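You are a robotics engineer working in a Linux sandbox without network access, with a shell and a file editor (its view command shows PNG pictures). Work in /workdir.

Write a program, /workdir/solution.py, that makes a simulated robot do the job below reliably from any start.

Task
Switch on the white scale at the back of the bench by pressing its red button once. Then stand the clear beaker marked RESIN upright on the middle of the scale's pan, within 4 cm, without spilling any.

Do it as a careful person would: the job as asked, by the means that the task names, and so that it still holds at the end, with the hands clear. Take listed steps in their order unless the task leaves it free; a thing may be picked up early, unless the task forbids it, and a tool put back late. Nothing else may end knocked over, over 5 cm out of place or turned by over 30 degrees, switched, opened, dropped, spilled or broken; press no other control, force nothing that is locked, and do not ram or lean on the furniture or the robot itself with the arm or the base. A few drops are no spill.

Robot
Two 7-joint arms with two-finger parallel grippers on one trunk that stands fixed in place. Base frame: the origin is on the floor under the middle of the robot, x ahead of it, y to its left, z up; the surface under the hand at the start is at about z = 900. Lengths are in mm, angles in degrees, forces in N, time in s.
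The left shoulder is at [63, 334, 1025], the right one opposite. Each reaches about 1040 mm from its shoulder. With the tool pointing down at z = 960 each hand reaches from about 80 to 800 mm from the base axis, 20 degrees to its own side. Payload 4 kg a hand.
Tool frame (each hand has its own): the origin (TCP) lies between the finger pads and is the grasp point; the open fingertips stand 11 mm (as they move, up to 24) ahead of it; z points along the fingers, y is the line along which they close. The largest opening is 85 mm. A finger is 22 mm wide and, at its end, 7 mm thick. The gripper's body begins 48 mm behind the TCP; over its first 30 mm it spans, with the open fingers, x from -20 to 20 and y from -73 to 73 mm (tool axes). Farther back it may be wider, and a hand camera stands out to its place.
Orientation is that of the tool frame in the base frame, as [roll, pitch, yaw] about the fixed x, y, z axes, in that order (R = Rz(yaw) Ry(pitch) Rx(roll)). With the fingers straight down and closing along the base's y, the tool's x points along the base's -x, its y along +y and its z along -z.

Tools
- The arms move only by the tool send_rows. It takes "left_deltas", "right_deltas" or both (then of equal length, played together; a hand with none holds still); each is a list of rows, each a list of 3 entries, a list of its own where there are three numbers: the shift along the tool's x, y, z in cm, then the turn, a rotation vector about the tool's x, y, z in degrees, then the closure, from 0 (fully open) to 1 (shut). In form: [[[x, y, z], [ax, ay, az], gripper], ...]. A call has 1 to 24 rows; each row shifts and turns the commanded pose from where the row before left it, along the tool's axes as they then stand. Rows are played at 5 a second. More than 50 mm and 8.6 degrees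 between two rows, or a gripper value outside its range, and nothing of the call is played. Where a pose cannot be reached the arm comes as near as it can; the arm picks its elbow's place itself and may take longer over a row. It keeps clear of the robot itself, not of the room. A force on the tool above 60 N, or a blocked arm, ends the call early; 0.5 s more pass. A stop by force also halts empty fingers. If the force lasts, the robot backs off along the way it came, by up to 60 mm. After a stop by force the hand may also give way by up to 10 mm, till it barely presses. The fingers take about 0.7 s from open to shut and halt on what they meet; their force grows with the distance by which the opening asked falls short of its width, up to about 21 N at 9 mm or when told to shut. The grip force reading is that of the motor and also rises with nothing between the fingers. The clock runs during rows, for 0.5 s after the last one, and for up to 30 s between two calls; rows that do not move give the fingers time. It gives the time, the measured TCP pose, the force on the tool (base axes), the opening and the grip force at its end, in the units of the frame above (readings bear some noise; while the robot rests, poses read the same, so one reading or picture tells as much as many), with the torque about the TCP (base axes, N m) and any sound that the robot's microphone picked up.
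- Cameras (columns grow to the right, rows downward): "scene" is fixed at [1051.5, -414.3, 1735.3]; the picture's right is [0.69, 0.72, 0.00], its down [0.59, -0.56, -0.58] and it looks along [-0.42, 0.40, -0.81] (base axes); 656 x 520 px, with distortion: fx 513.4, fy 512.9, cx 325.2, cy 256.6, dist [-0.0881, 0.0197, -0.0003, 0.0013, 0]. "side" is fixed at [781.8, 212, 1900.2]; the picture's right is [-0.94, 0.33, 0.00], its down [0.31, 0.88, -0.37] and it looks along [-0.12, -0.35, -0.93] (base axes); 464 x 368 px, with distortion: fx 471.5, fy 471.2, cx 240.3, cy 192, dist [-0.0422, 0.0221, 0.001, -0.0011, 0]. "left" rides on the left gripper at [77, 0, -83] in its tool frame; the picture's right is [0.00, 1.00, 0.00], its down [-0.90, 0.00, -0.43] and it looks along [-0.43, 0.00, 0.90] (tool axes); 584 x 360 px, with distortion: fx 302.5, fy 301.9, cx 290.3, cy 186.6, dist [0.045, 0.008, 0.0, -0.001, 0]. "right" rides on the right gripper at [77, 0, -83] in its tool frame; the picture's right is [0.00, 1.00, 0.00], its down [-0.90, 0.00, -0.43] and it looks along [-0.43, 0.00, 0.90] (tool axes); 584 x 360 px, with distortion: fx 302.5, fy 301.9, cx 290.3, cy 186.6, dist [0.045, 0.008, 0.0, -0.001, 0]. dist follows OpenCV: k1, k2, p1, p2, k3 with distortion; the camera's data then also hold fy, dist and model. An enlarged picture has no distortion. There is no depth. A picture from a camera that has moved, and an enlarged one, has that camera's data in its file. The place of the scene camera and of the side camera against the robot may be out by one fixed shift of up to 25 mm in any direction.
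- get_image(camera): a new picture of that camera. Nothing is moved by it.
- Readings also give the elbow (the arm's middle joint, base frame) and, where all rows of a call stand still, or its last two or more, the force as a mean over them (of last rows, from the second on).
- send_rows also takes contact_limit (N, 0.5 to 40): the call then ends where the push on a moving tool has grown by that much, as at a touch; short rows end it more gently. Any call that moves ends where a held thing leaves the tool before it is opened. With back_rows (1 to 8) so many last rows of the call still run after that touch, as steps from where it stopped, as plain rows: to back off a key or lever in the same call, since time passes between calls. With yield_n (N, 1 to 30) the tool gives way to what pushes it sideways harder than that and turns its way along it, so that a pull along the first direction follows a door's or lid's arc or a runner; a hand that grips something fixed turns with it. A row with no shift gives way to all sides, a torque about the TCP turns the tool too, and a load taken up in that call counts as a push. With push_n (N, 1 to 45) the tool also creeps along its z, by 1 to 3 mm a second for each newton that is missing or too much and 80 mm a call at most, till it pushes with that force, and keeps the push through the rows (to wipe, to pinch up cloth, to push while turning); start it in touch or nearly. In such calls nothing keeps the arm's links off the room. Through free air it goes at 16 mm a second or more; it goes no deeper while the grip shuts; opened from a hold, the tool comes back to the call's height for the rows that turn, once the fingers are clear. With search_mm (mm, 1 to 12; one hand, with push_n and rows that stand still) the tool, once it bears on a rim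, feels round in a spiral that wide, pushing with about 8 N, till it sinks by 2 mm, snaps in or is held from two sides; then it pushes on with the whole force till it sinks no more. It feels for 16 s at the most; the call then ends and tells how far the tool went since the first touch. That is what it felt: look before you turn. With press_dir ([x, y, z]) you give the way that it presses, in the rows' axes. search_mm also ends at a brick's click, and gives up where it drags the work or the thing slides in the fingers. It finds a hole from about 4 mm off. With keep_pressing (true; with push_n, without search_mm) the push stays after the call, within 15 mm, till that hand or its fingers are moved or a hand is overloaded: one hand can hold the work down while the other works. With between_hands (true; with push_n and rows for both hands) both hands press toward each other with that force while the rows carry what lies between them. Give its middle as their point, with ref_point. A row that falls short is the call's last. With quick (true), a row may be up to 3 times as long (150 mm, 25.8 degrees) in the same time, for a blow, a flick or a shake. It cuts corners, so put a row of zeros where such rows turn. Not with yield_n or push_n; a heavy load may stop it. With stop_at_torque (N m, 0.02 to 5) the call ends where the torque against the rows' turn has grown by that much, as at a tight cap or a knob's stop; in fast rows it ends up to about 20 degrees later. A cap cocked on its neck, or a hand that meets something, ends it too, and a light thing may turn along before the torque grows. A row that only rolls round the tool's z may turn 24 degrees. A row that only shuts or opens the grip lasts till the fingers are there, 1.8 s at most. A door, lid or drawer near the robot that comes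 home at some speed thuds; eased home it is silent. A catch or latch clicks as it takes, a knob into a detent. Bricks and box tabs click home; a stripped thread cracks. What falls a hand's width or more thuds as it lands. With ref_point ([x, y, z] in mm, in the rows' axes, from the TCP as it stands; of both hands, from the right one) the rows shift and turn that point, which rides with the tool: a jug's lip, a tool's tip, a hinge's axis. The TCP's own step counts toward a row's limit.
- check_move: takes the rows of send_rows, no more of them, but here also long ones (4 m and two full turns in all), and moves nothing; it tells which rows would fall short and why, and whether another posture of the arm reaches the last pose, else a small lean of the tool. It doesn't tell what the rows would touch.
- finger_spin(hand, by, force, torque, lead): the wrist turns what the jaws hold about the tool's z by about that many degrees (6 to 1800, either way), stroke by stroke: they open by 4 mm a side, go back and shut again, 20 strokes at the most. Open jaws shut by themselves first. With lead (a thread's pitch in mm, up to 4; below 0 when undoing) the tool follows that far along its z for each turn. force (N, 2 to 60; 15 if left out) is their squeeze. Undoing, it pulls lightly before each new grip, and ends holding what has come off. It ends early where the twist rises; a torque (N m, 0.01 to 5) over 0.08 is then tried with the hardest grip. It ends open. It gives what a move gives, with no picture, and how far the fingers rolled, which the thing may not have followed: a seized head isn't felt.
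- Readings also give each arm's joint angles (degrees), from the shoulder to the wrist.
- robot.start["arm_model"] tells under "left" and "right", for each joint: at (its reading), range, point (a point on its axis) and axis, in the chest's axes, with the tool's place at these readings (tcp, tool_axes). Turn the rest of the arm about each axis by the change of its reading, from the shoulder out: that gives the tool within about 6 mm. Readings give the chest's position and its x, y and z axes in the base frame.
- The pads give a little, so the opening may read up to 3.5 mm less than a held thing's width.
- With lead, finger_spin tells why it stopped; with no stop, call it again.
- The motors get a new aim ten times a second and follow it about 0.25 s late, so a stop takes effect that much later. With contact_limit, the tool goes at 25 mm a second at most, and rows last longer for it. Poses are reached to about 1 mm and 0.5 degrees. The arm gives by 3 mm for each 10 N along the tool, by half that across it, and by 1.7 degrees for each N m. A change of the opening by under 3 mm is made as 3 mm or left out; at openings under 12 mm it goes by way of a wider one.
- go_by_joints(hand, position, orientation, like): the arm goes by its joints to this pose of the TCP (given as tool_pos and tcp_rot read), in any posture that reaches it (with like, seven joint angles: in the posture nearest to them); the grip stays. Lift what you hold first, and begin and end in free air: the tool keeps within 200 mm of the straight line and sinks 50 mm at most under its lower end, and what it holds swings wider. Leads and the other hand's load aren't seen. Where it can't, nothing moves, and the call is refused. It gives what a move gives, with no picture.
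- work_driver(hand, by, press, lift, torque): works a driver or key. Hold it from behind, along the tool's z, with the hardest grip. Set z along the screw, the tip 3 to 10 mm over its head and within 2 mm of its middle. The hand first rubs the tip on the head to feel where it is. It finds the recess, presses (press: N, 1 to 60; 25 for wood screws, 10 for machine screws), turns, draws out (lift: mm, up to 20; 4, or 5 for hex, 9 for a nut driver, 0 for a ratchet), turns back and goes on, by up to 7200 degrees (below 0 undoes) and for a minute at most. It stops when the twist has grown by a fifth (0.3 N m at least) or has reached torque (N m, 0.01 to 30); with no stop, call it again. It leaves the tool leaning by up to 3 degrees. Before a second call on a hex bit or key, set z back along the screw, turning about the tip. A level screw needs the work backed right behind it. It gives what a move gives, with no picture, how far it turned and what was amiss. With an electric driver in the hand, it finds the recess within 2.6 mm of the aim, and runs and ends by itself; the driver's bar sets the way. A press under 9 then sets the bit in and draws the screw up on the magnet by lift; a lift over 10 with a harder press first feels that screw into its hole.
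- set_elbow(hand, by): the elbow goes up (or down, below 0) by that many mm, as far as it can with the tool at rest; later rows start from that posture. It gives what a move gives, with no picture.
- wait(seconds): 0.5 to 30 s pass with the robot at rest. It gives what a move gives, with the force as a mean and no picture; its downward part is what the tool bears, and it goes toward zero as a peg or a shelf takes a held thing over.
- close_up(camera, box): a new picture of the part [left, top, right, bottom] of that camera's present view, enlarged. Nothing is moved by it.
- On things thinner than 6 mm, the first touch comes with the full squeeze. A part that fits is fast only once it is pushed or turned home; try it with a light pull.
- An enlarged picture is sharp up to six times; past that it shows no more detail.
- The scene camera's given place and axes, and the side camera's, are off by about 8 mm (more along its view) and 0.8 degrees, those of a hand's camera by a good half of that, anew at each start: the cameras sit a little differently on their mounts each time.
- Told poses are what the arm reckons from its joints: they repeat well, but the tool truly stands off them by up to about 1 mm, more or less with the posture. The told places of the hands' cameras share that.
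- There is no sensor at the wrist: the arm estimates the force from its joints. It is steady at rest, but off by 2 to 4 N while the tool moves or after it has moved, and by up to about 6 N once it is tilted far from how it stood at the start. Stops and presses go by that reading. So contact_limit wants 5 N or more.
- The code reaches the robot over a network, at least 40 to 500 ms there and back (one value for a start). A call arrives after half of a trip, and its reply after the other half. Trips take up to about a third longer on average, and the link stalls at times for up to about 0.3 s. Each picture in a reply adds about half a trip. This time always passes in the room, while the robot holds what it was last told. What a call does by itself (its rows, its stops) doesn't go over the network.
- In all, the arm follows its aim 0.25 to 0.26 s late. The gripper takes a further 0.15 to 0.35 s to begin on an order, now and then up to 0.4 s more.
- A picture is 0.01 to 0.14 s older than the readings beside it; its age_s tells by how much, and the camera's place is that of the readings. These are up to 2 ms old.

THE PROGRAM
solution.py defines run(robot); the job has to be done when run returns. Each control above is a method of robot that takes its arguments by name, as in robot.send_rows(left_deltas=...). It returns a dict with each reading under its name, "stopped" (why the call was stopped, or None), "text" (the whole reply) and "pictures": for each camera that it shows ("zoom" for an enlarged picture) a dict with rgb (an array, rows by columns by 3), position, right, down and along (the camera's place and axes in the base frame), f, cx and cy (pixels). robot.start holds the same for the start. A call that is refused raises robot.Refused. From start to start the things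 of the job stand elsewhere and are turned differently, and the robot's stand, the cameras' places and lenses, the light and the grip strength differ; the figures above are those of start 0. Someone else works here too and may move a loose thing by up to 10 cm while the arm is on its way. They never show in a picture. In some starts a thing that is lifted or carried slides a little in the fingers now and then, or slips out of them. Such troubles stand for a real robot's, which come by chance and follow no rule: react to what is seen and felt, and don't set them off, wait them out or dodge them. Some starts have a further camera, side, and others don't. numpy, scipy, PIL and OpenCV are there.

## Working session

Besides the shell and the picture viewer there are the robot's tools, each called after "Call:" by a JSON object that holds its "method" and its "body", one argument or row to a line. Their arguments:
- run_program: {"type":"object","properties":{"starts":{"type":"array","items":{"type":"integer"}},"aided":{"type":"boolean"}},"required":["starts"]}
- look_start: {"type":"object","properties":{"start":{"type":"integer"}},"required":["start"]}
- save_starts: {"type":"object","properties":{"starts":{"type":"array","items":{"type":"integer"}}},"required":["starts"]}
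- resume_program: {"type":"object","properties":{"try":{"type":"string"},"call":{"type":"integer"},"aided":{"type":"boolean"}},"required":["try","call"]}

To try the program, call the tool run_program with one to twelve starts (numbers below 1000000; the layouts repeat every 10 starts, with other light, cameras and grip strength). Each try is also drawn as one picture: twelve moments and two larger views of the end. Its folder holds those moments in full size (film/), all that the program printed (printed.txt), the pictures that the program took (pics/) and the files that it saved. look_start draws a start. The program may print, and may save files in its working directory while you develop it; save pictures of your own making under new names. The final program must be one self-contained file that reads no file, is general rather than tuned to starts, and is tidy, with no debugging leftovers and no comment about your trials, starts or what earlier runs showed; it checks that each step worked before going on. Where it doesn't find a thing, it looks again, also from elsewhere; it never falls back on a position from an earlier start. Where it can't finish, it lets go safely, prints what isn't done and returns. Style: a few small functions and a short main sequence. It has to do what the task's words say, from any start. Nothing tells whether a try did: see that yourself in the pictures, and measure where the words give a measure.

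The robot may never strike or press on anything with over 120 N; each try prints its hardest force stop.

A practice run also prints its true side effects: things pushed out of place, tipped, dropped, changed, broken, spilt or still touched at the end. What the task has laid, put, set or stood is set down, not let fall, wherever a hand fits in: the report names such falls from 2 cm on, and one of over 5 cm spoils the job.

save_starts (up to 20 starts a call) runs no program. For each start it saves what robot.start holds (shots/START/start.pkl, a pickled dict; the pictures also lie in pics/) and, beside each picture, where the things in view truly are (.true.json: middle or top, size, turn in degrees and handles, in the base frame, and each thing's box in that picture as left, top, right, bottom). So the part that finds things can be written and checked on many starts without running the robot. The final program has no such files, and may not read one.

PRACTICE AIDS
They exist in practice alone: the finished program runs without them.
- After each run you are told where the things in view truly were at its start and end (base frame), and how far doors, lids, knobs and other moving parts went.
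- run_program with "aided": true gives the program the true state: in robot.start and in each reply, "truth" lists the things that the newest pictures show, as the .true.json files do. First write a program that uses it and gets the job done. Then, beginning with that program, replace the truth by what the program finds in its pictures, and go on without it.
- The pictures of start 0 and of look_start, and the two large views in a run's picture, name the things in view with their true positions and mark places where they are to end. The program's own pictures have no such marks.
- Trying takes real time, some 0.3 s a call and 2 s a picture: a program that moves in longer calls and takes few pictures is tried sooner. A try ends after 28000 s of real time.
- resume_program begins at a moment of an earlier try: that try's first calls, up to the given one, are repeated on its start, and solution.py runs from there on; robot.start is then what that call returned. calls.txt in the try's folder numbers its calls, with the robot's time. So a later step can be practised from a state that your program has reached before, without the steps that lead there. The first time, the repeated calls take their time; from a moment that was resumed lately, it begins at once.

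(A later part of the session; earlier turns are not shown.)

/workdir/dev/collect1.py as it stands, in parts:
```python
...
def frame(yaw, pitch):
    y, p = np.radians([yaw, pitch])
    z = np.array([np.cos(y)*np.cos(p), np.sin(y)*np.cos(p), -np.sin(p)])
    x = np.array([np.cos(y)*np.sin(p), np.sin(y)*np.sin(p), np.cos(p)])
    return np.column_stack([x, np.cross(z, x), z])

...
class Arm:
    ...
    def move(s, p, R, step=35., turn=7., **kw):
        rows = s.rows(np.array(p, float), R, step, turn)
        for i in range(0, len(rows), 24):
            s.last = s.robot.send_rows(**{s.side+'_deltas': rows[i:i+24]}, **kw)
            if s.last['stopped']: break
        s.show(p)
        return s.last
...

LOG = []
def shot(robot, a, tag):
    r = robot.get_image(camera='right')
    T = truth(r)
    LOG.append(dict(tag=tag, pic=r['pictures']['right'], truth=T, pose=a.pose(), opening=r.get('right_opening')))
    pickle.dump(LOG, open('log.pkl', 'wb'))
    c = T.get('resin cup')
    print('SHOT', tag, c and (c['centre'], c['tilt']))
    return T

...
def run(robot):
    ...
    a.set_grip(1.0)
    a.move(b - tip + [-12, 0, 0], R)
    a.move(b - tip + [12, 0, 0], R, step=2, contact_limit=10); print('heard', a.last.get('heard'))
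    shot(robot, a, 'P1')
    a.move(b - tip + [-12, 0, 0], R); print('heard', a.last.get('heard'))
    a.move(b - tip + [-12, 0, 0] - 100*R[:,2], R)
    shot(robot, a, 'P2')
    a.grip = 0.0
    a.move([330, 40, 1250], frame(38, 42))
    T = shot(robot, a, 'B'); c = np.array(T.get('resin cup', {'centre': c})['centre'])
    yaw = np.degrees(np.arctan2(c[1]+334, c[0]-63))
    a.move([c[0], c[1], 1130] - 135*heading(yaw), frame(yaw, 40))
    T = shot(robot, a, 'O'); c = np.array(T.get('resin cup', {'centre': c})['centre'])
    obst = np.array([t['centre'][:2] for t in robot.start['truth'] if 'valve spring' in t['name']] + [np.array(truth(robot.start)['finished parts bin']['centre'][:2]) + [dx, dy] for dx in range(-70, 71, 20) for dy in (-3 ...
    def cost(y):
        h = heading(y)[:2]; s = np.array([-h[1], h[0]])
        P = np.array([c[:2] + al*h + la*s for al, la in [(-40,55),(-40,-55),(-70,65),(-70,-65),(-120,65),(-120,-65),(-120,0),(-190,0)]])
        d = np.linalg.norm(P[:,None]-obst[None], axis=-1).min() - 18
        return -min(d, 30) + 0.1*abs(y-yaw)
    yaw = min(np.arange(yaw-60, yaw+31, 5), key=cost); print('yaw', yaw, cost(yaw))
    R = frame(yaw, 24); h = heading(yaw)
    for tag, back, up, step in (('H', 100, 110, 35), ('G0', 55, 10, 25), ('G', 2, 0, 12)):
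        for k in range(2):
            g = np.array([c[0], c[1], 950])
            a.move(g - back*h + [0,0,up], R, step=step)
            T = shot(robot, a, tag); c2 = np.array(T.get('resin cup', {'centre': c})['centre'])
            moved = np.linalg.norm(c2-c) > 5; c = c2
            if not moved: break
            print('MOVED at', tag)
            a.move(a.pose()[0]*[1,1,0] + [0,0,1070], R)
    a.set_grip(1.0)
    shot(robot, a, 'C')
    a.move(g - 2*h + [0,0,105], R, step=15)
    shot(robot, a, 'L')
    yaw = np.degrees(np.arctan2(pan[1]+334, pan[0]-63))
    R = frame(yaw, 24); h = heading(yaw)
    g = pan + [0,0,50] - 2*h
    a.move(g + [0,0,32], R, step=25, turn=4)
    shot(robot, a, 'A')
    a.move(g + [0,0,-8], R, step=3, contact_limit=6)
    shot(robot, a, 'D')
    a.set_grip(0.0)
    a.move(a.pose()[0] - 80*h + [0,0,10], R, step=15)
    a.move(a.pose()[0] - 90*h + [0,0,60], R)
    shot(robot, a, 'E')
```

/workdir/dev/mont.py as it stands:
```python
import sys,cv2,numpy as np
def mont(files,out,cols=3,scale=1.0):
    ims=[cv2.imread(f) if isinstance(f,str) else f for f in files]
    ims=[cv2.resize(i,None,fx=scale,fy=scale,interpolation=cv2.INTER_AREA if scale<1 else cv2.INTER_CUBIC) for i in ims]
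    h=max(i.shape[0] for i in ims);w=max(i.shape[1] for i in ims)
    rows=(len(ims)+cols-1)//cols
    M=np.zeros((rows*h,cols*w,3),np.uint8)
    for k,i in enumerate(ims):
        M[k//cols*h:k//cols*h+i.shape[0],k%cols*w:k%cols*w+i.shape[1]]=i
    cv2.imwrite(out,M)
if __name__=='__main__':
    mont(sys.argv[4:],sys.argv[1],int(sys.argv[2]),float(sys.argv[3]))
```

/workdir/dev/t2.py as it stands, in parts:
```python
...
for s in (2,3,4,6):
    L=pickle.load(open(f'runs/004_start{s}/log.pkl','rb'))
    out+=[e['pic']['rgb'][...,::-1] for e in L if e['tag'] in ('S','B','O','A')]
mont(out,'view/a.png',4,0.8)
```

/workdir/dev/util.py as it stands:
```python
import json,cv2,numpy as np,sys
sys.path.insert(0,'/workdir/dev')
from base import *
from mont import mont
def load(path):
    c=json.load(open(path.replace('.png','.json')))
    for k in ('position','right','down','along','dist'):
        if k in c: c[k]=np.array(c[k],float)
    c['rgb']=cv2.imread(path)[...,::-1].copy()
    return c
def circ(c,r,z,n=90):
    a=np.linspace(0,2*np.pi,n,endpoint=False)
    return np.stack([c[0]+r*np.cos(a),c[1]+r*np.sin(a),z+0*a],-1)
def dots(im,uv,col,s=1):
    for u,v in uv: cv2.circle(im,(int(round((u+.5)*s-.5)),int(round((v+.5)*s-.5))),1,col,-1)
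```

```bash
cd /workdir; cat > dev/vision.py <<'E'
import cv2
import numpy as np
from scipy import ndimage, optimize
from scipy.spatial.transform import Rotation

UP = np.array([0.0, 0.0, 1.0])
BENCH = 900.0

# The beaker: a cone that narrows toward its foot.
BEAKER_HEIGHT, RIM_RADIUS, FOOT_RADIUS = 100.0, 39.4, 34.5
TAPER = 0.058

# The scale, from the middle of its red button: (into the scale, to its left, up).
BUTTON_HEIGHT, BUTTON_LENGTH, BUTTON_SPACING = 42.0, 11.0, 40.0
PAN_OFFSET, PAN_HALF = np.array([122.5, 80.0, 31.0]), 97.0
DISPLAY_OFFSET = np.array([8.0, 125.0, 0.0])


def heading(yaw):
    return np.array([np.cos(np.radians(yaw)), np.sin(np.radians(yaw)), 0.0])


def turned(yaw):
    return Rotation.from_euler("z", yaw, degrees=True).as_matrix()


def grid(*axes):
    return np.stack(np.meshgrid(*axes, indexing="ij"), -1).reshape(-1, len(axes))


class View:
    """One picture with its camera model."""

    def __init__(self, picture, shift=0.0):
        self.rgb = picture["rgb"]
        self.hsv = cv2.cvtColor(self.rgb, cv2.COLOR_RGB2HSV)
        self.position = picture["position"] + shift
        self.axes = np.column_stack([picture[k] for k in ("right", "down", "along")])
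        self.focal = np.array([picture["f"], picture.get("fy", picture["f"])])
        self.centre = np.array([picture["cx"], picture["cy"]])
        self.radial = picture.get("dist", np.zeros(5))[:2]

    def stretch(self, xy):
        r2 = (xy ** 2).sum(-1, keepdims=True)
        return 1 + r2 * (self.radial[0] + r2 * self.radial[1])

    def pixels(self, points):
        local = (points - self.position) @ self.axes
        xy = local[..., :2] / np.maximum(local[..., 2:], 1.0)
        return xy * self.stretch(np.clip(xy, -1.5, 1.5)) * self.focal + self.centre

    def mm_per_pixel(self, points):
        return (points - self.position) @ self.axes[:, 2] / self.focal[0]

    def on_level(self, pixels, z):
        """Where the rays through these pixels meet the height z."""
        xy = seen = (np.asarray(pixels) - self.centre) / self.focal
        for _ in range(5):
            xy = seen / self.stretch(xy)
        rays = xy @ self.axes[:, :2].T + self.axes[:, 2]
        return self.position + rays * (z - self.position[2]) / rays[..., 2:]

    def sample(self, image, points):
        """An image's values at these points; zero outside the picture."""
        uv = self.pixels(points)
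        return ndimage.map_coordinates(image, [uv[..., 1], uv[..., 0]], order=1)

    def edges(self, blur):
        """The direction of edges and thin lines (doubled angle), however faint, as complex numbers."""
        image = cv2.GaussianBlur(self.rgb.astype(np.float32), (0, 0), 0.6 * blur)
        slope = cv2.Sobel(image, cv2.CV_32F, 1, 0) + 1j * cv2.Sobel(image, cv2.CV_32F, 0, 1)
        direction = ndimage.gaussian_filter((slope ** 2).sum(-1), blur)
        energy = ndimage.gaussian_filter((abs(slope) ** 2).sum(-1), blur)
        return -direction / (energy + 2 * np.median(energy))

    def match(self, edges, lines):
        """How well the picture's edges follow polylines (..., points, 3), from -1 to 1."""
        uv = self.pixels(lines)
        steps = np.diff(uv[..., 0] + 1j * uv[..., 1], axis=-1)
        middles = (uv[..., 1:, :] + uv[..., :-1, :]) / 2
        seen = ndimage.map_coordinates(edges, [middles[..., 1], middles[..., 0]], order=1)
        return (seen * np.conj(steps) ** 2 / (abs(steps) ** 2 + 1e-9)).real.mean(-1)


def ring(angles):
    return np.stack([np.cos(angles), np.sin(angles), np.zeros_like(angles)], -1)


def beaker_parts(view, edges, feet):
    feet = feet[:, None]
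    toward = view.position - feet
    facing = np.arctan2(toward[..., 1], toward[..., 0])
    spread = np.arccos(np.minimum((FOOT_RADIUS + TAPER * toward[..., 2]) / np.hypot(toward[..., 0], toward[..., 1]), 0.95))
    heights = np.linspace(0, 0.9 * BEAKER_HEIGHT, 9)[:, None]
    rim = feet + BEAKER_HEIGHT * UP + RIM_RADIUS * ring(np.linspace(0, 2 * np.pi, 41))
    foot = feet + (FOOT_RADIUS - 1) * ring(facing + spread * np.linspace(-1, 1, 13))
    sides = [feet + heights * UP + (FOOT_RADIUS + TAPER * heights) * ring(facing + way * spread) for way in (-1, 1)]
    return [view.match(edges, line) for line in (rim, foot, *sides)]


def beaker_match(view, edges, feet):
    rim, foot, left, right = beaker_parts(view, edges, feet)
    return 0.55 * rim + 0.15 * (foot + left + right)


def climb(score, start, step):
    """The nearest peak of a score, and its height."""
    simplex = np.vstack([start, start + np.diag(np.broadcast_to(step, len(start)))])
    fit = optimize.minimize(lambda p: -score(p), start, method="Nelder-Mead",
                            options={"initial_simplex": simplex, "xatol": 0.05, "fatol": 1e-3})
    return fit.x, -fit.fun


def camera_error(pictures, poses):
    """How far the hand camera sits from its told place (tool axes), from the open fingers' dark faces."""
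    origin, axes = poses[0]
    view = View(pictures[0])
    light = np.log(np.mean([p["rgb"].mean(-1) for p in pictures], 0) + 10)
    light = ndimage.gaussian_filter(light, 0.8)
    outline = []
    for y in (-42.6, 42.6):
        for t in np.linspace(0.1, 0.9, 9):
            x, z = -11 + 22 * t, 11 - 30 * t
            outline += [[(x, y, 11 + d) for d in (0.7, -0.7)], [(11 + d, y, z) for d in (0.9, -0.9)],
                        [(-11 - d, y, z) for d in (0.9, -0.9)]]
    outline = np.array(outline)

    def contrast(errors):
        seen = view.sample(light, origin + (outline - errors[:, None, None]) @ axes.T)
        return np.minimum(seen[..., 0] - seen[..., 1], 0.5).mean(-1)
    errors = grid(*[np.arange(-12, 12.1, 1.0)] * 3)
    return climb(lambda e: contrast(e[None])[0], errors[contrast(errors).argmax()], 0.5)
E
cat > dev/t3.py <<'E'
from util import *
from vision import *
import time,glob
out=[]
for d in sorted(glob.glob('runs/004_start*')):
    L=pickle.load(open(d+'/log.pkl','rb'))
    E={e['tag']:e for e in L}
    t=time.time()
    err,sc=camera_error([E[k]['pic'] for k in ('S','P0')],[E[k]['pose'] for k in ('S','P0')])
    err2,sc2=camera_error([E[k]['pic'] for k in ('B','O')],[E[k]['pose'] for k in ('B','O')])
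    print(d,err.round(1),round(sc,2),err2.round(1),round(sc2,2),round(time.time()-t,1), 'told',(E['S']['pose'][1].T@(E['S']['pic']['position']-E['S']['pose'][0])).round(1))
    o,R=E['S']['pose']; v=View(E['S']['pic'],R@err)
    im=cv2.resize(v.rgb[...,::-1],None,fx=3,fy=3,interpolation=cv2.INTER_CUBIC)
    P=np.array([(x,y,z) for y in(-42.6,42.6) for x in np.linspace(-11,11,8) for z in np.linspace(-19,11,8) if abs(x)==11 or z==11])
    dots(im,v.pixels(o+P@R.T),(0,255,0),3); out.append(im[650:,250:1500])
    for tag in ('B','O','H','G0','G','E'):
        e=E[tag]; v=View(e['pic'],e['pose'][1]@err); c=np.array(e['truth']['resin cup']['centre'])-[0,0,50]
        mpp=v.mm_per_pixel(c+100*UP); blur=max(1.1,1.0/mpp); ed=v.edges(blur)
        p,s=climb(lambda p:beaker_match(v,ed,np.array([[*p,c[2]]]))[0],c[:2],1.5)
        f=np.array([*p,c[2]])
        G=grid(np.arange(240,900,4.),np.arange(-300,650,4.),[900.]) if tag in('B','O') else c+grid(np.arange(-130,130,3.),np.arange(-130,130,3.),[0.])
        t=time.time();S=beaker_match(v,ed,G);far=np.linalg.norm(G-f,axis=1)>30
        dd=(f-c); h=e['pose'][1]
        print('   ',tag,'lat %.1f fwd %.1f'%(dd@h[:,1],dd@np.cross(h[:,1],-UP)),'score %.2f'%s,np.round(beaker_parts(v,ed,f[None]),2).ravel(),'grid %.2f false %.2f'%(S[~far].max(),S[far].max()),G[far][S[far].argmax()][:2],round(time.time()-t,1))
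mont(out,'view/a.png',1,0.7)
E
python3 dev/t3.py
```

```text
runs/004_start2 [3.1 1.  5.4] 0.43 [3.1 1.7 5.1] 0.41 1.2 told [ 76.2   0.  -83.7]
    B lat -1.4 fwd -2.6 score 0.84 [0.77 0.92 0.94 0.93] grid 0.83 false 0.40 [536. 356.] 0.8
    O lat -2.0 fwd -1.5 score 0.87 [0.82 0.91 0.94 0.94] grid 0.80 false 0.37 [560. 412.] 0.7
    H lat -1.2 fwd 0.1 score 0.88 [0.83 0.93 0.96 0.96] grid 0.86 false 0.20 [398. 278.] 0.2
    G0 lat -1.2 fwd 1.9 score 0.87 [0.87 0.91 0.8  0.94] grid 0.87 false 0.25 [419. 290.] 0.1
    G lat -1.0 fwd 1.2 score 0.31 [0.57 0.   0.   0.  ] grid 0.31 false 0.15 [434. 332.] 0.1
    E lat -1.1 fwd -2.2 score 0.76 [0.79 0.72 0.64 0.82] grid 0.73 false 0.28 [ 884. -170.] 0.1
runs/004_start3 [-6.  -1.4  2.9] 0.5 [-5.8 -0.9  3.2] 0.49 0.9 told [ 76.    0.7 -83.1]
    B lat 3.1 fwd 3.9 score 0.77 [0.82 0.65 0.8  0.69] grid 0.76 false 0.36 [632. 372.] 0.8
    O lat 0.4 fwd 1.0 score 0.74 [0.82 0.75 0.82 0.37] grid 0.73 false 0.38 [596. 264.] 0.6
    H lat 0.3 fwd 1.0 score 0.77 [0.84 0.76 0.92 0.37] grid 0.74 false 0.35 [764. -48.] 0.1
    G0 lat 0.3 fwd 0.5 score 0.78 [0.8  0.71 0.93 0.6 ] grid 0.74 false 0.29 [725. -48.] 0.1
    G lat 0.5 fwd 1.4 score 0.36 [0.61 0.   0.07 0.09] grid 0.31 false 0.23 [743. -27.] 0.1
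    E lat 0.8 fwd 0.2 score 0.70 [0.73 0.57 0.68 0.74] grid 0.69 false 0.28 [ 923. -220.] 0.1
runs/004_start4 [-0.8  7.2 -6.4] 0.42 [-0.1  8.1 -7.1] 0.42 0.9 told [ 76.3  -0.6 -83.2]
    B lat -5.2 fwd -5.0 score 0.73 [0.62 0.91 0.83 0.84] grid 0.71 false 0.55 [ 524. -108.] 0.6
    O lat -2.8 fwd -2.0 score 0.83 [0.78 0.91 0.92 0.87] grid 0.82 false 0.40 [600. 388.] 0.6
    H lat -1.9 fwd -1.1 score 0.72 [0.62 0.88 0.8  0.84] grid 0.68 false 0.34 [597. 374.] 0.1
    G0 lat -2.1 fwd 0.9 score 0.73 [0.68 0.85 0.78 0.74] grid 0.73 false 0.21 [693. 362.] 0.1
    G lat -0.7 fwd 2.2 score 0.40 [0.61 0.   0.16 0.25] grid 0.37 false 0.19 [738. 272.] 0.1
    E lat -2.4 fwd -1.2 score 0.70 [0.74 0.66 0.74 0.57] grid 0.70 false 0.31 [997. -58.] 0.1
runs/004_start6 [ 4.5 -2.4 -5.3] 0.36 [ 5.9 -3.  -5.1] 0.41 0.9 told [ 76.5   1.  -82. ]
    B lat 2.1 fwd -5.2 score 0.81 [0.73 0.96 0.84 0.92] grid 0.79 false 0.48 [496. 312.] 0.7
    O lat 0.4 fwd -4.7 score 0.85 [0.77 0.97 0.95 0.91] grid 0.76 false 0.40 [484. 328.] 0.6
    H lat 0.1 fwd -3.6 score 0.79 [0.69 0.97 0.92 0.83] grid 0.73 false 0.32 [472. 326.] 0.1
    G0 lat 0.2 fwd -3.3 score 0.75 [0.77 0.94 0.62 0.61] grid 0.71 false 0.20 [523. 389.] 0.1
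    G lat 0.6 fwd -1.2 score 0.28 [0.49 0.   0.05 0.  ] grid 0.26 false 0.21 [529. 377.] 0.1
    E lat 0.8 fwd -2.9 score 0.73 [0.78 0.67 0.6  0.72] grid 0.72 false 0.29 [ 830. -221.] 0.1
```

View /workdir/view/a.png

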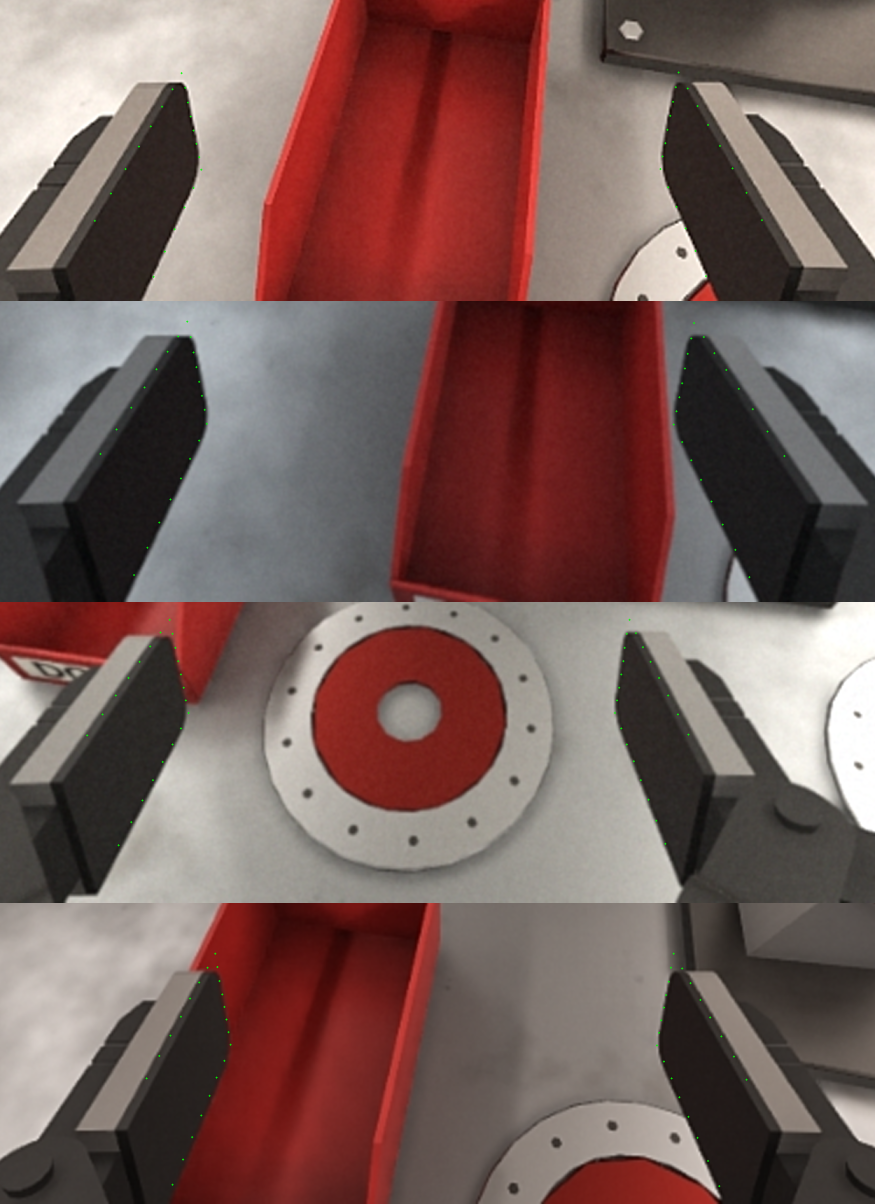

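```bash
cd /workdir; cp dev/collect1.py solution.py; python3 - <<'E'
s=open('/workdir/solution.py').read()
s=s.replace("LOG = []","LOG = []\n_f = open('log.txt','w')\n_p = print\ndef print(*a): _p(*a, file=_f, flush=True)")
s=s.replace("a.move([330, 40, 1250], frame(38, 42))","a.move([350, 50, 1240], frame(38, 40))").replace("('G', 2, 0, 12)","('G', 4, 0, 12)").replace("g - 2*h + [0,0,105]","g - 4*h + [0,0,105]").replace("[0,0,50] - 2*h","[0,0,50] - 4*h")
open('/workdir/solution.py','w').write(s)
E
cp solution.py dev/collect2.py
```

```text
(no output)
```

Call:
{"method": "run_program", "body": {
  "starts": [10,11,5,7,8,9],
  "aided": true
}}

```text
start 10: the program ran to its end; ended at 73 s after 34 calls; force stops 0; side effects: none; picture: runs/006_start10/film.png
truly, at the start (base frame, mm): parts scale power button middle [832.0, -120.0, 942.0], slid to -0.0 (shut 0.0, open 4.0); resin cup middle [668.0, 64.0, 950.0], turned 17.0 degrees; parts scale pan top [955.0, -40.0, 973.0], turned -90.0 degrees; yellow valve spring retainer middle [580.0, 320.0, 955.0], slid to -0.0 (shut 0.0, open 16.0); valve spring middle [580.0, 320.0, 917.0], turned 90.0 degrees; brake disc middle [580.0, -223.0, 902.0], turned -90.0 degrees; blue valve spring retainer middle [655.0, 320.0, 955.0], slid to -0.0 (shut 0.0, open 16.0); finished parts bin middle [650.0, -53.0, 937.0], turned -90.0 degrees; valve spring middle [655.0, 320.0, 917.0], turned 90.0 degrees
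truly, at the end (base frame, mm): parts scale power button middle [832.0, -120.0, 942.0], slid to -0.0 (shut 0.0, open 4.0); resin cup middle [716.0, 60.0, 950.0], turned 21.0 degrees; parts scale pan top [955.0, -40.0, 973.0], turned -90.0 degrees; parts scale tare button middle [832.0, -80.0, 942.0], slid to -0.0 (shut 0.0, open 4.0); finished parts bin middle [650.0, -53.0, 937.0], turned -90.0 degrees; centre nut middle [790.0, -340.0, 1004.0], turned 90.0 degrees; brake disc middle [580.0, -223.0, 902.0], turned -90.0 degrees; spring tester zero button middle [843.0, 260.0, 924.0], slid to -0.0 (shut 0.0, open 4.0); spring tester lever middle [911.0, 238.0, 1291.0], turned to -0.0 degrees (shut 0.0, open 70.0); screwdriver middle [350.0, 850.0, 912.0], turned -80.0 degrees; spring tester ram middle [935.0, 300.0, 1157.0], slid to -0.0 (shut 0.0, open 75.0); red valve spring retainer middle [730.0, 320.0, 955.0], slid to -0.0 (shut 0.0, open 16.0)
truly, parts that move: parts scale power button slides from 0 (shut) to 4 (open) mm: -0 at the start, -0 to 3.4 on the way, -0 at the end; yellow valve spring retainer slides from 0 (shut) to 16 (open) mm: -0 at the start, -0 to -0 on the way, -0 at the end; blue valve spring retainer slides from 0 (shut) to 16 (open) mm: -0 at the start, -0 to -0 on the way, -0 at the end; parts scale tare button slides from 0 (shut) to 4 (open) mm: -0 at the start, -0 to -0 on the way, -0 at the end; spring tester zero button slides from 0 (shut) to 4 (open) mm: -0 at the start, -0 to -0 on the way, -0 at the end; red valve spring retainer slides from 0 (shut) to 16 (open) mm: -0 at the start, -0 to -0 on the way, -0 at the end; red hub bearing slides from 0 (shut) to 14 (open) mm: 0 at the start, 0 to 0 on the way, 0 at the end; spring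 tester ram slides from 0 (shut) to 75 (open) mm: -0 at the start, -0 to -0 on the way, -0 at the end

start 11: the program ran to its end; ended at 55 s after 34 calls; force stops 0; side effects: none; picture: runs/006_start11/film.png
truly, at the start (base frame, mm): parts scale power button middle [833.0, -70.0, 942.0], slid to -0.0 (shut 0.0, open 4.0); resin cup middle [452.0, 184.0, 950.0], turned -37.0 degrees; parts scale pan top [955.0, 10.0, 973.0], turned -90.0 degrees; finished parts bin middle [573.0, -100.0, 937.0], turned -90.0 degrees; brake disc middle [503.0, -270.0, 902.0], turned -90.0 degrees; yellow valve spring retainer middle [580.0, 370.0, 955.0], slid to -0.0 (shut 0.0, open 16.0); valve spring middle [580.0, 370.0, 917.0], turned 90.0 degrees
truly, at the end (base frame, mm): parts scale power button middle [833.0, -70.0, 942.0], slid to -0.0 (shut 0.0, open 4.0); resin cup middle [956.0, 10.0, 1023.0], turned -69.0 degrees; parts scale pan top [955.0, 10.0, 973.0], turned -90.0 degrees; parts scale tare button middle [833.0, -30.0, 942.0], slid to -0.0 (shut 0.0, open 4.0); centre nut middle [790.0, -290.0, 1004.0], turned 90.0 degrees; finished parts bin middle [573.0, -100.0, 937.0], turned -90.0 degrees; spring tester zero button middle [843.0, 310.0, 924.0], slid to -0.0 (shut 0.0, open 4.0); brake disc middle [503.0, -270.0, 902.0], turned -90.0 degrees; spring tester lever middle [911.0, 288.0, 1291.0], turned to -0.0 degrees (shut 0.0, open 70.0); spring tester ram middle [935.0, 350.0, 1157.0], slid to -0.0 (shut 0.0, open 75.0); screwdriver middle [350.0, 900.0, 912.0], turned -80.0 degrees
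truly, parts that move: parts scale power button slides from 0 (shut) to 4 (open) mm: -0 at the start, -0 to 3.2 on the way, -0 at the end; yellow valve spring retainer slides from 0 (shut) to 16 (open) mm: -0 at the start, -0 to -0 on the way, -0 at the end; parts scale tare button slides from 0 (shut) to 4 (open) mm: -0 at the start, -0 to -0 on the way, -0 at the end; spring tester zero button slides from 0 (shut) to 4 (open) mm: -0 at the start, -0 to -0 on the way, -0 at the end; red valve spring retainer slides from 0 (shut) to 16 (open) mm: -0 at the start, -0 to -0 on the way, -0 at the end; blue valve spring retainer slides from 0 (shut) to 16 (open) mm: -0 at the start, -0 to -0 on the way, -0 at the end; red hub bearing slides from 0 (shut) to 14 (open) mm: 0 at the start, 0 to 0 on the way, 0 at the end; gold hub bearing slides from 0 (shut) to 14 (open) mm: 0 at the start, 0 to 0 on the way, 0 at the end

start 5: the program ran to its end; ended at 51 s after 34 calls; force stops 0; side effects: none; picture: runs/006_start5/film.png
truly, at the start (base frame, mm): parts scale power button middle [733.0, -120.0, 942.0], slid to -0.0 (shut 0.0, open 4.0); resin cup middle [460.0, 173.0, 950.0], turned -91.0 degrees; parts scale pan top [855.0, -40.0, 973.0], turned -90.0 degrees; yellow valve spring retainer middle [480.0, 320.0, 955.0], slid to -0.0 (shut 0.0, open 16.0); finished parts bin middle [487.0, -150.0, 937.0], turned -90.0 degrees; valve spring middle [480.0, 320.0, 917.0], turned 90.0 degrees; brake disc middle [417.0, -320.0, 902.0], turned -90.0 degrees; blue valve spring retainer middle [555.0, 320.0, 955.0], slid to -0.0 (shut 0.0, open 16.0); valve spring middle [555.0, 320.0, 917.0], turned 90.0 degrees; red valve spring retainer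 middle [630.0, 320.0, 955.0], slid to -0.0 (shut 0.0, open 16.0); red hub bearing middle [530.0, 430.0, 934.0], slid to 0.0 (shut 0.0, open 14.0); valve spring middle [630.0, 320.0, 917.0], turned 90.0 degrees; wheel hub middle [530.0, 430.0, 914.0], turned 90.0 degrees; centre nut middle [690.0, -340.0, 1004.0], turned 90.0 degrees
truly, at the end (base frame, mm): parts scale power button middle [733.0, -120.0, 942.0], slid to -0.0 (shut 0.0, open 4.0); resin cup middle [856.0, -39.0, 1023.0], turned -128.0 degrees; parts scale pan top [855.0, -40.0, 973.0], turned -90.0 degrees; parts scale tare button middle [733.0, -80.0, 942.0], slid to -0.0 (shut 0.0, open 4.0); centre nut middle [690.0, -340.0, 1004.0], turned 90.0 degrees; finished parts bin middle [487.0, -150.0, 937.0], turned -90.0 degrees; gold hub bearing middle [490.0, 550.0, 934.0], slid to 0.0 (shut 0.0, open 14.0); brake disc middle [417.0, -320.0, 902.0], turned -90.0 degrees; spring tester zero button middle [743.0, 260.0, 924.0], slid to -0.0 (shut 0.0, open 4.0); spring tester lever middle [811.0, 238.0, 1291.0], turned to -0.0 degrees (shut 0.0, open 70.0); wheel hub middle [490.0, 550.0, 914.0], turned 90.0 degrees; spring tester ram middle [835.0, 300.0, 1157.0], slid to -0.0 (shut 0.0, open 75.0); red valve spring retainer middle [630.0, 320.0, 955.0], slid to -0.0 (shut 0.0, open 16.0)
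truly, parts that move: parts scale power button slides from 0 (shut) to 4 (open) mm: -0 at the start, -0 to 3.4 on the way, -0 at the end; yellow valve spring retainer slides from 0 (shut) to 16 (open) mm: -0 at the start, -0 to -0 on the way, -0 at the end; blue valve spring retainer slides from 0 (shut) to 16 (open) mm: -0 at the start, -0 to -0 on the way, -0 at the end; red valve spring retainer slides from 0 (shut) to 16 (open) mm: -0 at the start, -0 to -0 on the way, -0 at the end; red hub bearing slides from 0 (shut) to 14 (open) mm: 0 at the start, 0 to 0 on the way, 0 at the end; gold hub bearing slides from 0 (shut) to 14 (open) mm: 0 at the start, 0 to 0 on the way, 0 at the end; parts scale tare button slides from 0 (shut) to 4 (open) mm: -0 at the start, -0 to -0 on the way, -0 at the end; spring tester zero button slides from 0 (shut) to 4 (open) mm: -0 at the start, -0 to -0 on the way, -0 at the end

start 7: the program ran to its end; ended at 64 s after 34 calls; force stops 0; side effects: none; picture: runs/006_start7/film.png
truly, at the start (base frame, mm): parts scale power button middle [782.0, -120.0, 942.0], slid to -0.0 (shut 0.0, open 4.0); resin cup middle [377.0, 239.0, 950.0], turned 121.0 degrees; parts scale pan top [905.0, -40.0, 973.0], turned -90.0 degrees; yellow valve spring retainer middle [530.0, 320.0, 955.0], slid to -0.0 (shut 0.0, open 16.0); brake disc middle [530.0, -208.0, 902.0], turned -90.0 degrees; valve spring middle [530.0, 320.0, 917.0], turned 90.0 degrees; blue valve spring retainer middle [605.0, 320.0, 955.0], slid to -0.0 (shut 0.0, open 16.0); finished parts bin middle [600.0, -38.0, 937.0], turned -90.0 degrees; valve spring middle [605.0, 320.0, 917.0], turned 90.0 degrees
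truly, at the end (base frame, mm): parts scale power button middle [782.0, -120.0, 942.0], slid to -0.0 (shut 0.0, open 4.0); resin cup middle [906.0, -39.0, 1023.0], turned 77.0 degrees; parts scale pan top [905.0, -40.0, 973.0], turned -90.0 degrees; parts scale tare button middle [782.0, -80.0, 942.0], slid to -0.0 (shut 0.0, open 4.0); finished parts bin middle [600.0, -38.0, 937.0], turned -90.0 degrees; centre nut middle [740.0, -340.0, 1004.0], turned 90.0 degrees; brake disc middle [530.0, -208.0, 902.0], turned -90.0 degrees; spring tester zero button middle [793.0, 260.0, 924.0], slid to -0.0 (shut 0.0, open 4.0); spring tester lever middle [861.0, 238.0, 1291.0], turned to -0.0 degrees (shut 0.0, open 70.0); screwdriver middle [300.0, 850.0, 912.0], turned -80.0 degrees; gold hub bearing middle [540.0, 550.0, 934.0], slid to 0.0 (shut 0.0, open 14.0); spring tester ram middle [885.0, 300.0, 1157.0], slid to -0.0 (shut 0.0, open 75.0); wheel hub middle [540.0, 550.0, 914.0], turned 90.0 degrees; red valve spring retainer middle [680.0, 320.0, 955.0], slid to -0.0 (shut 0.0, open 16.0)
truly, parts that move: parts scale power button slides from 0 (shut) to 4 (open) mm: -0 at the start, -0 to 3.3 on the way, -0 at the end; yellow valve spring retainer slides from 0 (shut) to 16 (open) mm: -0 at the start, -0 to -0 on the way, -0 at the end; blue valve spring retainer slides from 0 (shut) to 16 (open) mm: -0 at the start, -0 to -0 on the way, -0 at the end; gold hub bearing slides from 0 (shut) to 14 (open) mm: 0 at the start, 0 to 0 on the way, 0 at the end; parts scale tare button slides from 0 (shut) to 4 (open) mm: -0 at the start, -0 to -0 on the way, -0 at the end; spring tester zero button slides from 0 (shut) to 4 (open) mm: -0 at the start, -0 to -0 on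 the way, -0 at the end; red valve spring retainer slides from 0 (shut) to 16 (open) mm: -0 at the start, -0 to -0 on the way, -0 at the end; red hub bearing slides from 0 (shut) to 14 (open) mm: 0 at the start, 0 to 0 on the way, 0 at the end

start 8: the program ran to its end; ended at 57 s after 34 calls; force stops 0; side effects: none; picture: runs/006_start8/film.png
truly, at the start (base frame, mm): parts scale power button middle [782.0, -120.0, 942.0], slid to -0.0 (shut 0.0, open 4.0); resin cup middle [592.0, 218.0, 950.0], turned 161.0 degrees; parts scale pan top [905.0, -40.0, 973.0], turned -90.0 degrees; brake disc middle [530.0, -287.0, 902.0], turned -90.0 degrees; finished parts bin middle [600.0, -117.0, 937.0], turned -90.0 degrees; yellow valve spring retainer middle [530.0, 320.0, 955.0], slid to -0.0 (shut 0.0, open 16.0); valve spring middle [530.0, 320.0, 917.0], turned 90.0 degrees; blue valve spring retainer middle [605.0, 320.0, 955.0], slid to -0.0 (shut 0.0, open 16.0); centre nut middle [740.0, -340.0, 1004.0], turned 90.0 degrees; valve spring middle [605.0, 320.0, 917.0], turned 90.0 degrees; red valve spring retainer middle [680.0, 320.0, 955.0], slid to -0.0 (shut 0.0, open 16.0); red hub bearing middle [580.0, 430.0, 934.0], slid to 0.0 (shut 0.0, open 14.0)
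truly, at the end (base frame, mm): parts scale power button middle [782.0, -120.0, 942.0], slid to -0.0 (shut 0.0, open 4.0); resin cup middle [905.0, -40.0, 1023.0], turned 135.0 degrees; parts scale pan top [905.0, -40.0, 973.0], turned -90.0 degrees; parts scale tare button middle [782.0, -80.0, 942.0], slid to -0.0 (shut 0.0, open 4.0); finished parts bin middle [600.0, -117.0, 937.0], turned -90.0 degrees; centre nut middle [740.0, -340.0, 1004.0], turned 90.0 degrees; brake disc middle [530.0, -287.0, 902.0], turned -90.0 degrees; spring tester zero button middle [793.0, 260.0, 924.0], slid to -0.0 (shut 0.0, open 4.0); screwdriver middle [300.0, 850.0, 912.0], turned -80.0 degrees; spring tester lever middle [861.0, 238.0, 1291.0], turned to -0.0 degrees (shut 0.0, open 70.0); gold hub bearing middle [540.0, 550.0, 934.0], slid to 0.0 (shut 0.0, open 14.0); spring tester ram middle [885.0, 300.0, 1157.0], slid to -0.0 (shut 0.0, open 75.0); wheel hub middle [540.0, 550.0, 914.0], turned 90.0 degrees; red valve spring retainer middle [680.0, 320.0, 955.0], slid to -0.0 (shut 0.0, open 16.0)
truly, parts that move: parts scale power button slides from 0 (shut) to 4 (open) mm: -0 at the start, -0 to 3.7 on the way, -0 at the end; yellow valve spring retainer slides from 0 (shut) to 16 (open) mm: -0 at the start, -0 to -0 on the way, -0 at the end; blue valve spring retainer slides from 0 (shut) to 16 (open) mm: -0 at the start, -0 to -0 on the way, -0 at the end; red valve spring retainer slides from 0 (shut) to 16 (open) mm: -0 at the start, -0 to -0 on the way, -0 at the end; red hub bearing slides from 0 (shut) to 14 (open) mm: 0 at the start, 0 to 0 on the way, 0 at the end; gold hub bearing slides from 0 (shut) to 14 (open) mm: 0 at the start, 0 to 0 on the way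, 0 at the end; parts scale tare button slides from 0 (shut) to 4 (open) mm: -0 at the start, -0 to -0 on the way, -0 at the end; spring tester zero button slides from 0 (shut) to 4 (open) mm: -0 at the start, -0 to -0 on the way, -0 at the end

start 9: the program ran to its end; ended at 71 s after 35 calls; force stops 0; side effects: none; picture: runs/006_start9/film.png
truly, at the start (base frame, mm): parts scale power button middle [832.0, -120.0, 942.0], slid to -0.0 (shut 0.0, open 4.0); resin cup middle [337.0, 250.0, 950.0], turned -23.0 degrees; parts scale pan top [955.0, -40.0, 973.0], turned -90.0 degrees; brake disc middle [580.0, -143.0, 902.0], turned -90.0 degrees; yellow valve spring retainer middle [580.0, 320.0, 955.0], slid to -0.0 (shut 0.0, open 16.0); valve spring middle [580.0, 320.0, 917.0], turned 90.0 degrees; blue valve spring retainer middle [655.0, 320.0, 955.0], slid to -0.0 (shut 0.0, open 16.0); finished parts bin middle [650.0, 27.0, 937.0], turned -90.0 degrees; valve spring middle [655.0, 320.0, 917.0], turned 90.0 degrees
truly, at the end (base frame, mm): parts scale power button middle [832.0, -120.0, 942.0], slid to -0.0 (shut 0.0, open 4.0); resin cup middle [955.0, -41.0, 1023.0], turned -70.0 degrees; parts scale pan top [955.0, -40.0, 973.0], turned -90.0 degrees; parts scale tare button middle [832.0, -80.0, 942.0], slid to -0.0 (shut 0.0, open 4.0); finished parts bin middle [650.0, 27.0, 937.0], turned -90.0 degrees; centre nut middle [790.0, -340.0, 1004.0], turned 90.0 degrees; brake disc middle [580.0, -143.0, 902.0], turned -90.0 degrees; spring tester zero button middle [843.0, 260.0, 924.0], slid to -0.0 (shut 0.0, open 4.0); spring tester lever middle [911.0, 238.0, 1291.0], turned to -0.0 degrees (shut 0.0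, open 70.0); screwdriver middle [350.0, 850.0, 912.0], turned -80.0 degrees; spring tester ram middle [935.0, 300.0, 1157.0], slid to -0.0 (shut 0.0, open 75.0); red valve spring retainer middle [730.0, 320.0, 955.0], slid to -0.0 (shut 0.0, open 16.0); brake disc middle [590.0, -443.0, 902.0], turned -90.0 degrees
truly, parts that move: parts scale power button slides from 0 (shut) to 4 (open) mm: -0 at the start, -0 to 3.1 on the way, -0 at the end; yellow valve spring retainer slides from 0 (shut) to 16 (open) mm: -0 at the start, -0 to -0 on the way, -0 at the end; blue valve spring retainer slides from 0 (shut) to 16 (open) mm: -0 at the start, -0 to -0 on the way, -0 at the end; parts scale tare button slides from 0 (shut) to 4 (open) mm: -0 at the start, -0 to -0 on the way, -0 at the end; spring tester zero button slides from 0 (shut) to 4 (open) mm: -0 at the start, -0 to -0 on the way, -0 at the end; red valve spring retainer slides from 0 (shut) to 16 (open) mm: -0 at the start, -0 to -0 on the way, -0 at the end; red hub bearing slides from 0 (shut) to 14 (open) mm: 0 at the start, 0 to 0 on the way, 0 at the end; gold hub bearing slides from 0 (shut) to 14 (open) mm: 0 at the start, 0 to 0 on the way, 0 at the end
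```

```bash
cd /workdir; for d in runs/006*; do echo $d; grep -E "SHOT [BOHGCLADE]|MOVED|heard|yaw" $d/log.txt | sed 's/SHOT //; s/\.0//g' | tr '\n' ';'; echo; done
```

```text
runs/006_start10
heard click;heard None;B ([668, 64, 950], 0);O ([668, 64, 950], 0);yaw -26.661032051807616 -30;H ([668, 64, 950], 0);G0 ([668, 64, 950], 0);G ([672, 67, 950], 0);C ([702, 67, 950], 0);L ([716, 60, 950], 0);A ([716, 60, 950], 0);D ([716, 60, 950], 0);E ([716, 60, 950], 0);
runs/006_start11
heard click;heard None;B ([452, 184, 950], 0);O ([452, 184, 950], 0);yaw 539472367417372 -30;H ([452, 184, 950], 0);G0 ([452, 184, 950], 0);G ([452, 184, 950], 0);C ([452, 184, 950], 0);L ([452, 184, 1053], 0);A ([957, 12, 1055], 0);D ([956, 10, 1023], 0);E ([956, 10, 1023], 0);
runs/006_start5
heard click;heard None;B ([460, 173, 950], 0);O ([460, 173, 950], 0);yaw 51.937724901001275 -30;H ([460, 173, 950], 0);G0 ([460, 173, 950], 0);G ([460, 173, 950], 0);C ([460, 173, 950], 0);L ([460, 174, 1055], 0);A ([857, -41, 1054], 2);D ([856, -38, 1024], 1);E ([856, -39, 1023], 0);
runs/006_start7
heard click;heard None;B ([377, 239, 950], 0);O ([377, 239, 950], 0);yaw 61.27756631362411 -30;H ([377, 239, 950], 0);G0 ([377, 239, 950], 0);G ([377, 239, 950], 0);C ([376, 240, 950], 0);L ([378, 239, 1055], 0);A ([907, -39, 1055], 0);D ([906, -38, 1023], 0);E ([906, -39, 1023], 0);
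runs/006_start8
heard click;heard None;B ([592, 218, 950], 0);O ([592, 218, 950], 0);yaw 46.2188752351313 -30;H ([592, 218, 950], 0);G0 ([592, 218, 950], 0);G ([592, 218, 950], 0);C ([592, 219, 950], 0);L ([593, 219, 1054], 0);A ([905, -40, 1053], 0);D ([905, -40, 1023], 0);E ([905, -40, 1023], 0);
runs/006_start9
heard click;heard None;B ([337, 250, 950], 0);O ([337, 250, 950], 0);yaw 64.86505956875101 -30;H ([337, 250, 950], 0);G0 ([337, 250, 950], 0);G ([337, 250, 950], 0);C ([337, 250, 950], 0);L ([338, 250, 1055], 0);A ([954, -43, 1055], 0);D ([956, -41, 1023], 0);E ([955, -41, 1023], 0);
```

```bash
cd /workdir; grep -A14 "SHOT B" runs/006_start10/log.txt | cut -c1-260; cat > dev/t2.py <<'E'
from util import *
L=pickle.load(open(sys.argv[1]+'/log.pkl','rb'))
mont([e['pic']['rgb'][...,::-1] for e in L if e['tag'] in sys.argv[2:]],'view/a.png',2,0.8)
E
python3 dev/t2.py runs/006_start10 G0 G C L
```

```text
SHOT B ([668.0, 64.0, 950.0], 0)
36.8 [ 555.2  -10.2 1130. ] [554.6, -9.2, 1130.0] [-179.5, -50.0, 32.7] F [-2.9, 2.5, -3.6] q [-93.8, -20.6, -104.5, 101.5, -60.0, 34.1, 52.3] el [56.9, -175.9, 1417.1] op 84.9 0.1 None []
SHOT O ([668.0, 64.0, 950.0], 0)
yaw -26.661032051807616 -30.0
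42.1 [ 578.6  108.9 1060. ] [578.6, 109.3, 1059.2] [-179.7, -66.2, -27.0] F [-1.7, 1.3, -1.4] q [-100.7, -94.3, -36.5, 57.1, -73.4, 87.9, -45.2] el [131.1, 83.1, 988.9] op 84.9 0.0 None []
SHOT H ([668.0, 64.0, 950.0], 0)
45.5 [618.8  88.7 960. ] [618.4, 87.1, 960.7] [179.4, -65.8, -26.0] F [-2.6, 0.8, -2.6] q [-102.8, -103.9, -40.3, 62.7, -77.9, 81.3, -47.2] el [142.9, 69.1, 920.0] op 84.9 0.0 None []
SHOT G0 ([668.0, 64.0, 950.0], 0)
49.3 [664.4  65.8 950. ] [645.9, 92.2, 956.2] [-178.0, -66.1, -26.1] F [-2.4, 0.0, -3.6] q [-103.5, -102.5, -45.2, 61.3, -76.6, 75.1, -47.8] el [149.2, 69.9, 929.1] op 84.9 0.2 stopped in row 5 (right hand): the arm was blocked (forearm on something outside); 
SHOT G ([672.0, 67.0, 950.0], 0)
52.5 None [645.4, 92.3, 956.4] [-178.1, -66.1, -26.1] F [-2.7, 0.4, -4.2] q [-103.5, -102.5, -45.2, 61.3, -76.5, 75.1, -47.8] el [147.9, 69.8, 928.9] op 0.0 17.7 None []
SHOT C ([702.0, 67.0, 950.0], 0)
55.5 [ 664.4   65.8 1055. ] [664.9, 65.7, 1054.4] [179.9, -66.1, -26.3] F [-1.5, 0.7, -3.9] q [-107.3, -92.2, -44.4, 56.2, -72.5, 77.8, -42.6] el [177.9, 73.0, 1003.9] op 0.0 17.9 None []
SHOT L ([716.0, 60.0, 950.0], 0)
60.6 [ 951.2  -41.3 1055. ] [951.5, -41.7, 1053.3] [-179.9, -65.8, 17.8] F [-2.6, 0.7, -3.4] q [-143.9, -82.8, -67.3, 46.7, -132.9, 53.1, 33.0] el [392.0, -75.9, 1072.1] op 0.0 17.8 None []
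```

View /workdir/view/a.png

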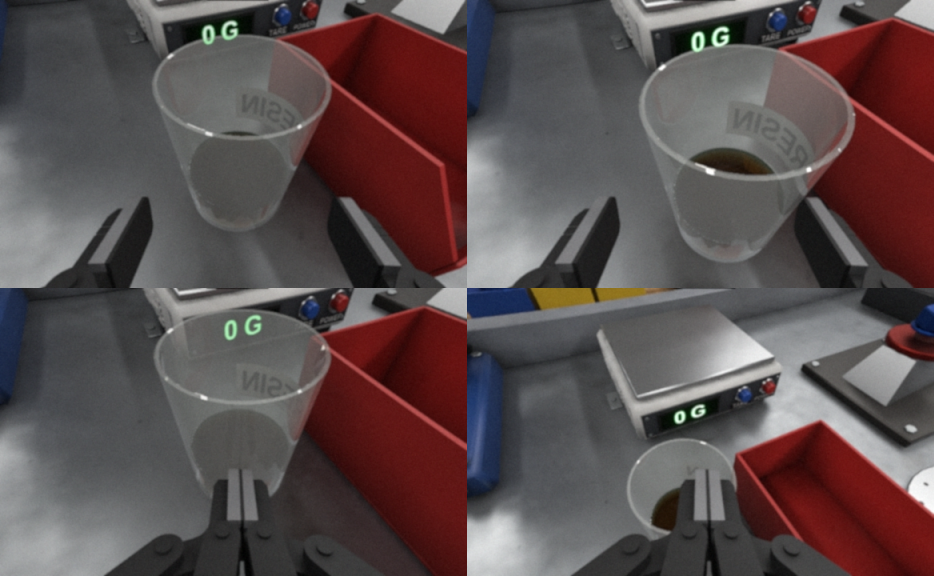

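```bash
cd /workdir; cat > dev/t4.py <<'E'
# true camera error from the beaker's true places, then the pad outline under it
from util import *
from vision import *
import glob
res=[];out=[]
for d in sorted(glob.glob('runs/00[46]_start*')):
    L=pickle.load(open(d+'/log.pkl','rb')); E={e['tag']:e for e in L}
    err,_=camera_error([E[k]['pic'] for k in ('S','P0','B','O')],[E[k]['pose'] for k in ('S','P0')])
    obs=[]
    for tag in ('B','O','H','G0','E'):
        if d.endswith('10') and tag=='E': continue
        e=E[tag]; v=View(e['pic'],e['pose'][1]@err); c=np.array(e['truth']['resin cup']['centre'])-[0,0,50]
        ed=v.edges(max(1.1,1/v.mm_per_pixel(c+100*UP)))
        p,s=climb(lambda p:beaker_match(v,ed,p[None])[0],c,1.5)
        P=np.array([[0,0,0],[0,0,100]]+[[40*np.cos(a),40*np.sin(a),100] for a in (0,1.57,3.14,4.71)])
        obs.append((e,v.pixels(p+P),c+P))
    def mk(e,x):
        v=View(e['pic'],e['pose'][1]@x[:3]); v.axes=v.axes@Rotation.from_rotvec(np.radians(x[3:])).as_matrix(); return v
    f=optimize.least_squares(lambda x:np.concatenate([(mk(e,x).pixels(P)-uv).ravel()*.6 for e,uv,P in obs]+[x[:3]/5,x[3:]/.5]),np.r_[err,0,0,0])
    x=f.x; e=E['B']; v=mk(e,x); o,R=e['pose']
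    light=np.mean([E[k]['pic']['rgb'].mean(-1) for k in ('S','P0','B','O')],0)
    # rectify the plane x=+11 (top of the finger) and the plane y=42.6 (its face)
    Z,Y=np.meshgrid(np.arange(18,-30,-.125),np.arange(34,56,.125),indexing='ij')
    tops=[v.sample(light,o+np.stack([11+0*Z,s*Y,Z],-1)@R.T) for s in (-1,1)]
    Z,X=np.meshgrid(np.arange(18,-30,-.125),np.arange(-18,18,.125),indexing='ij')
    faces=[v.sample(light,o+np.stack([X,s*42.6+0*Z,Z],-1)@R.T) for s in (-1,1)]
    res.append(np.hstack(tops+faces)); print(d[-8:],err.round(1),x.round(1),round(f.cost,1))
m=np.mean(res,0); im=cv2.cvtColor(np.clip(m*1.5,0,255).astype(np.uint8),cv2.COLOR_GRAY2BGR)
im[int((18-11)*8),::4]=(0,255,0)
for off in (0,176): im[::4,off+int((42.6-34)*8)]=(0,255,0)
for off in (352,640):
    for x in (-11,11): im[::4,off+int((x+18)*8)]=(0,255,0)
cv2.imwrite('view/a.png',im)
E
python3 dev/t4.py
```

```text
4_start2 [2.9 1.  5.5] [2.4 1.4 1.7 0.6 0.2 0. ] 5.4
4_start3 [-6.  -1.3  3. ] [-4.6 -1.   0.9 -0.1 -0.3  0.2] 13.8
4_start4 [-0.8  7.2 -6.5] [ 0.4  8.6 -9.6  0.3  0.3  0.2] 8.4
4_start6 [ 6.1 -2.5 -4.7] [ 7.6 -2.8 -5.8  0.1  0.  -0. ] 5.6
_start10 [-1.1 -2.9  1.2] [ 1.8 -3.  -1.5 -0.4 -0.4 -0.4] 11.4
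_start11 [1.7 2.9 1.8] [ 3.7  2.8  1.7 -0.2  0.2 -0.1] 11.7
6_start5 [-5.8  7.8  3.9] [-3.5  8.1  2.   0.1 -0.  -0.1] 9.5
6_start7 [-4.3 -1.9  8.5] [-1.8 -2.4  7.1 -0.4  0.  -0.3] 15.5
6_start8 [ 5.4 -0.6 -8. ] [  8.1  -0.5 -10.5  -0.   -0.3  -0.2] 8.4
6_start9 [3.4 1.7 2.1] [ 3.5  3.2 -0.7  0.1 -0.3  0. ] 7.1
```

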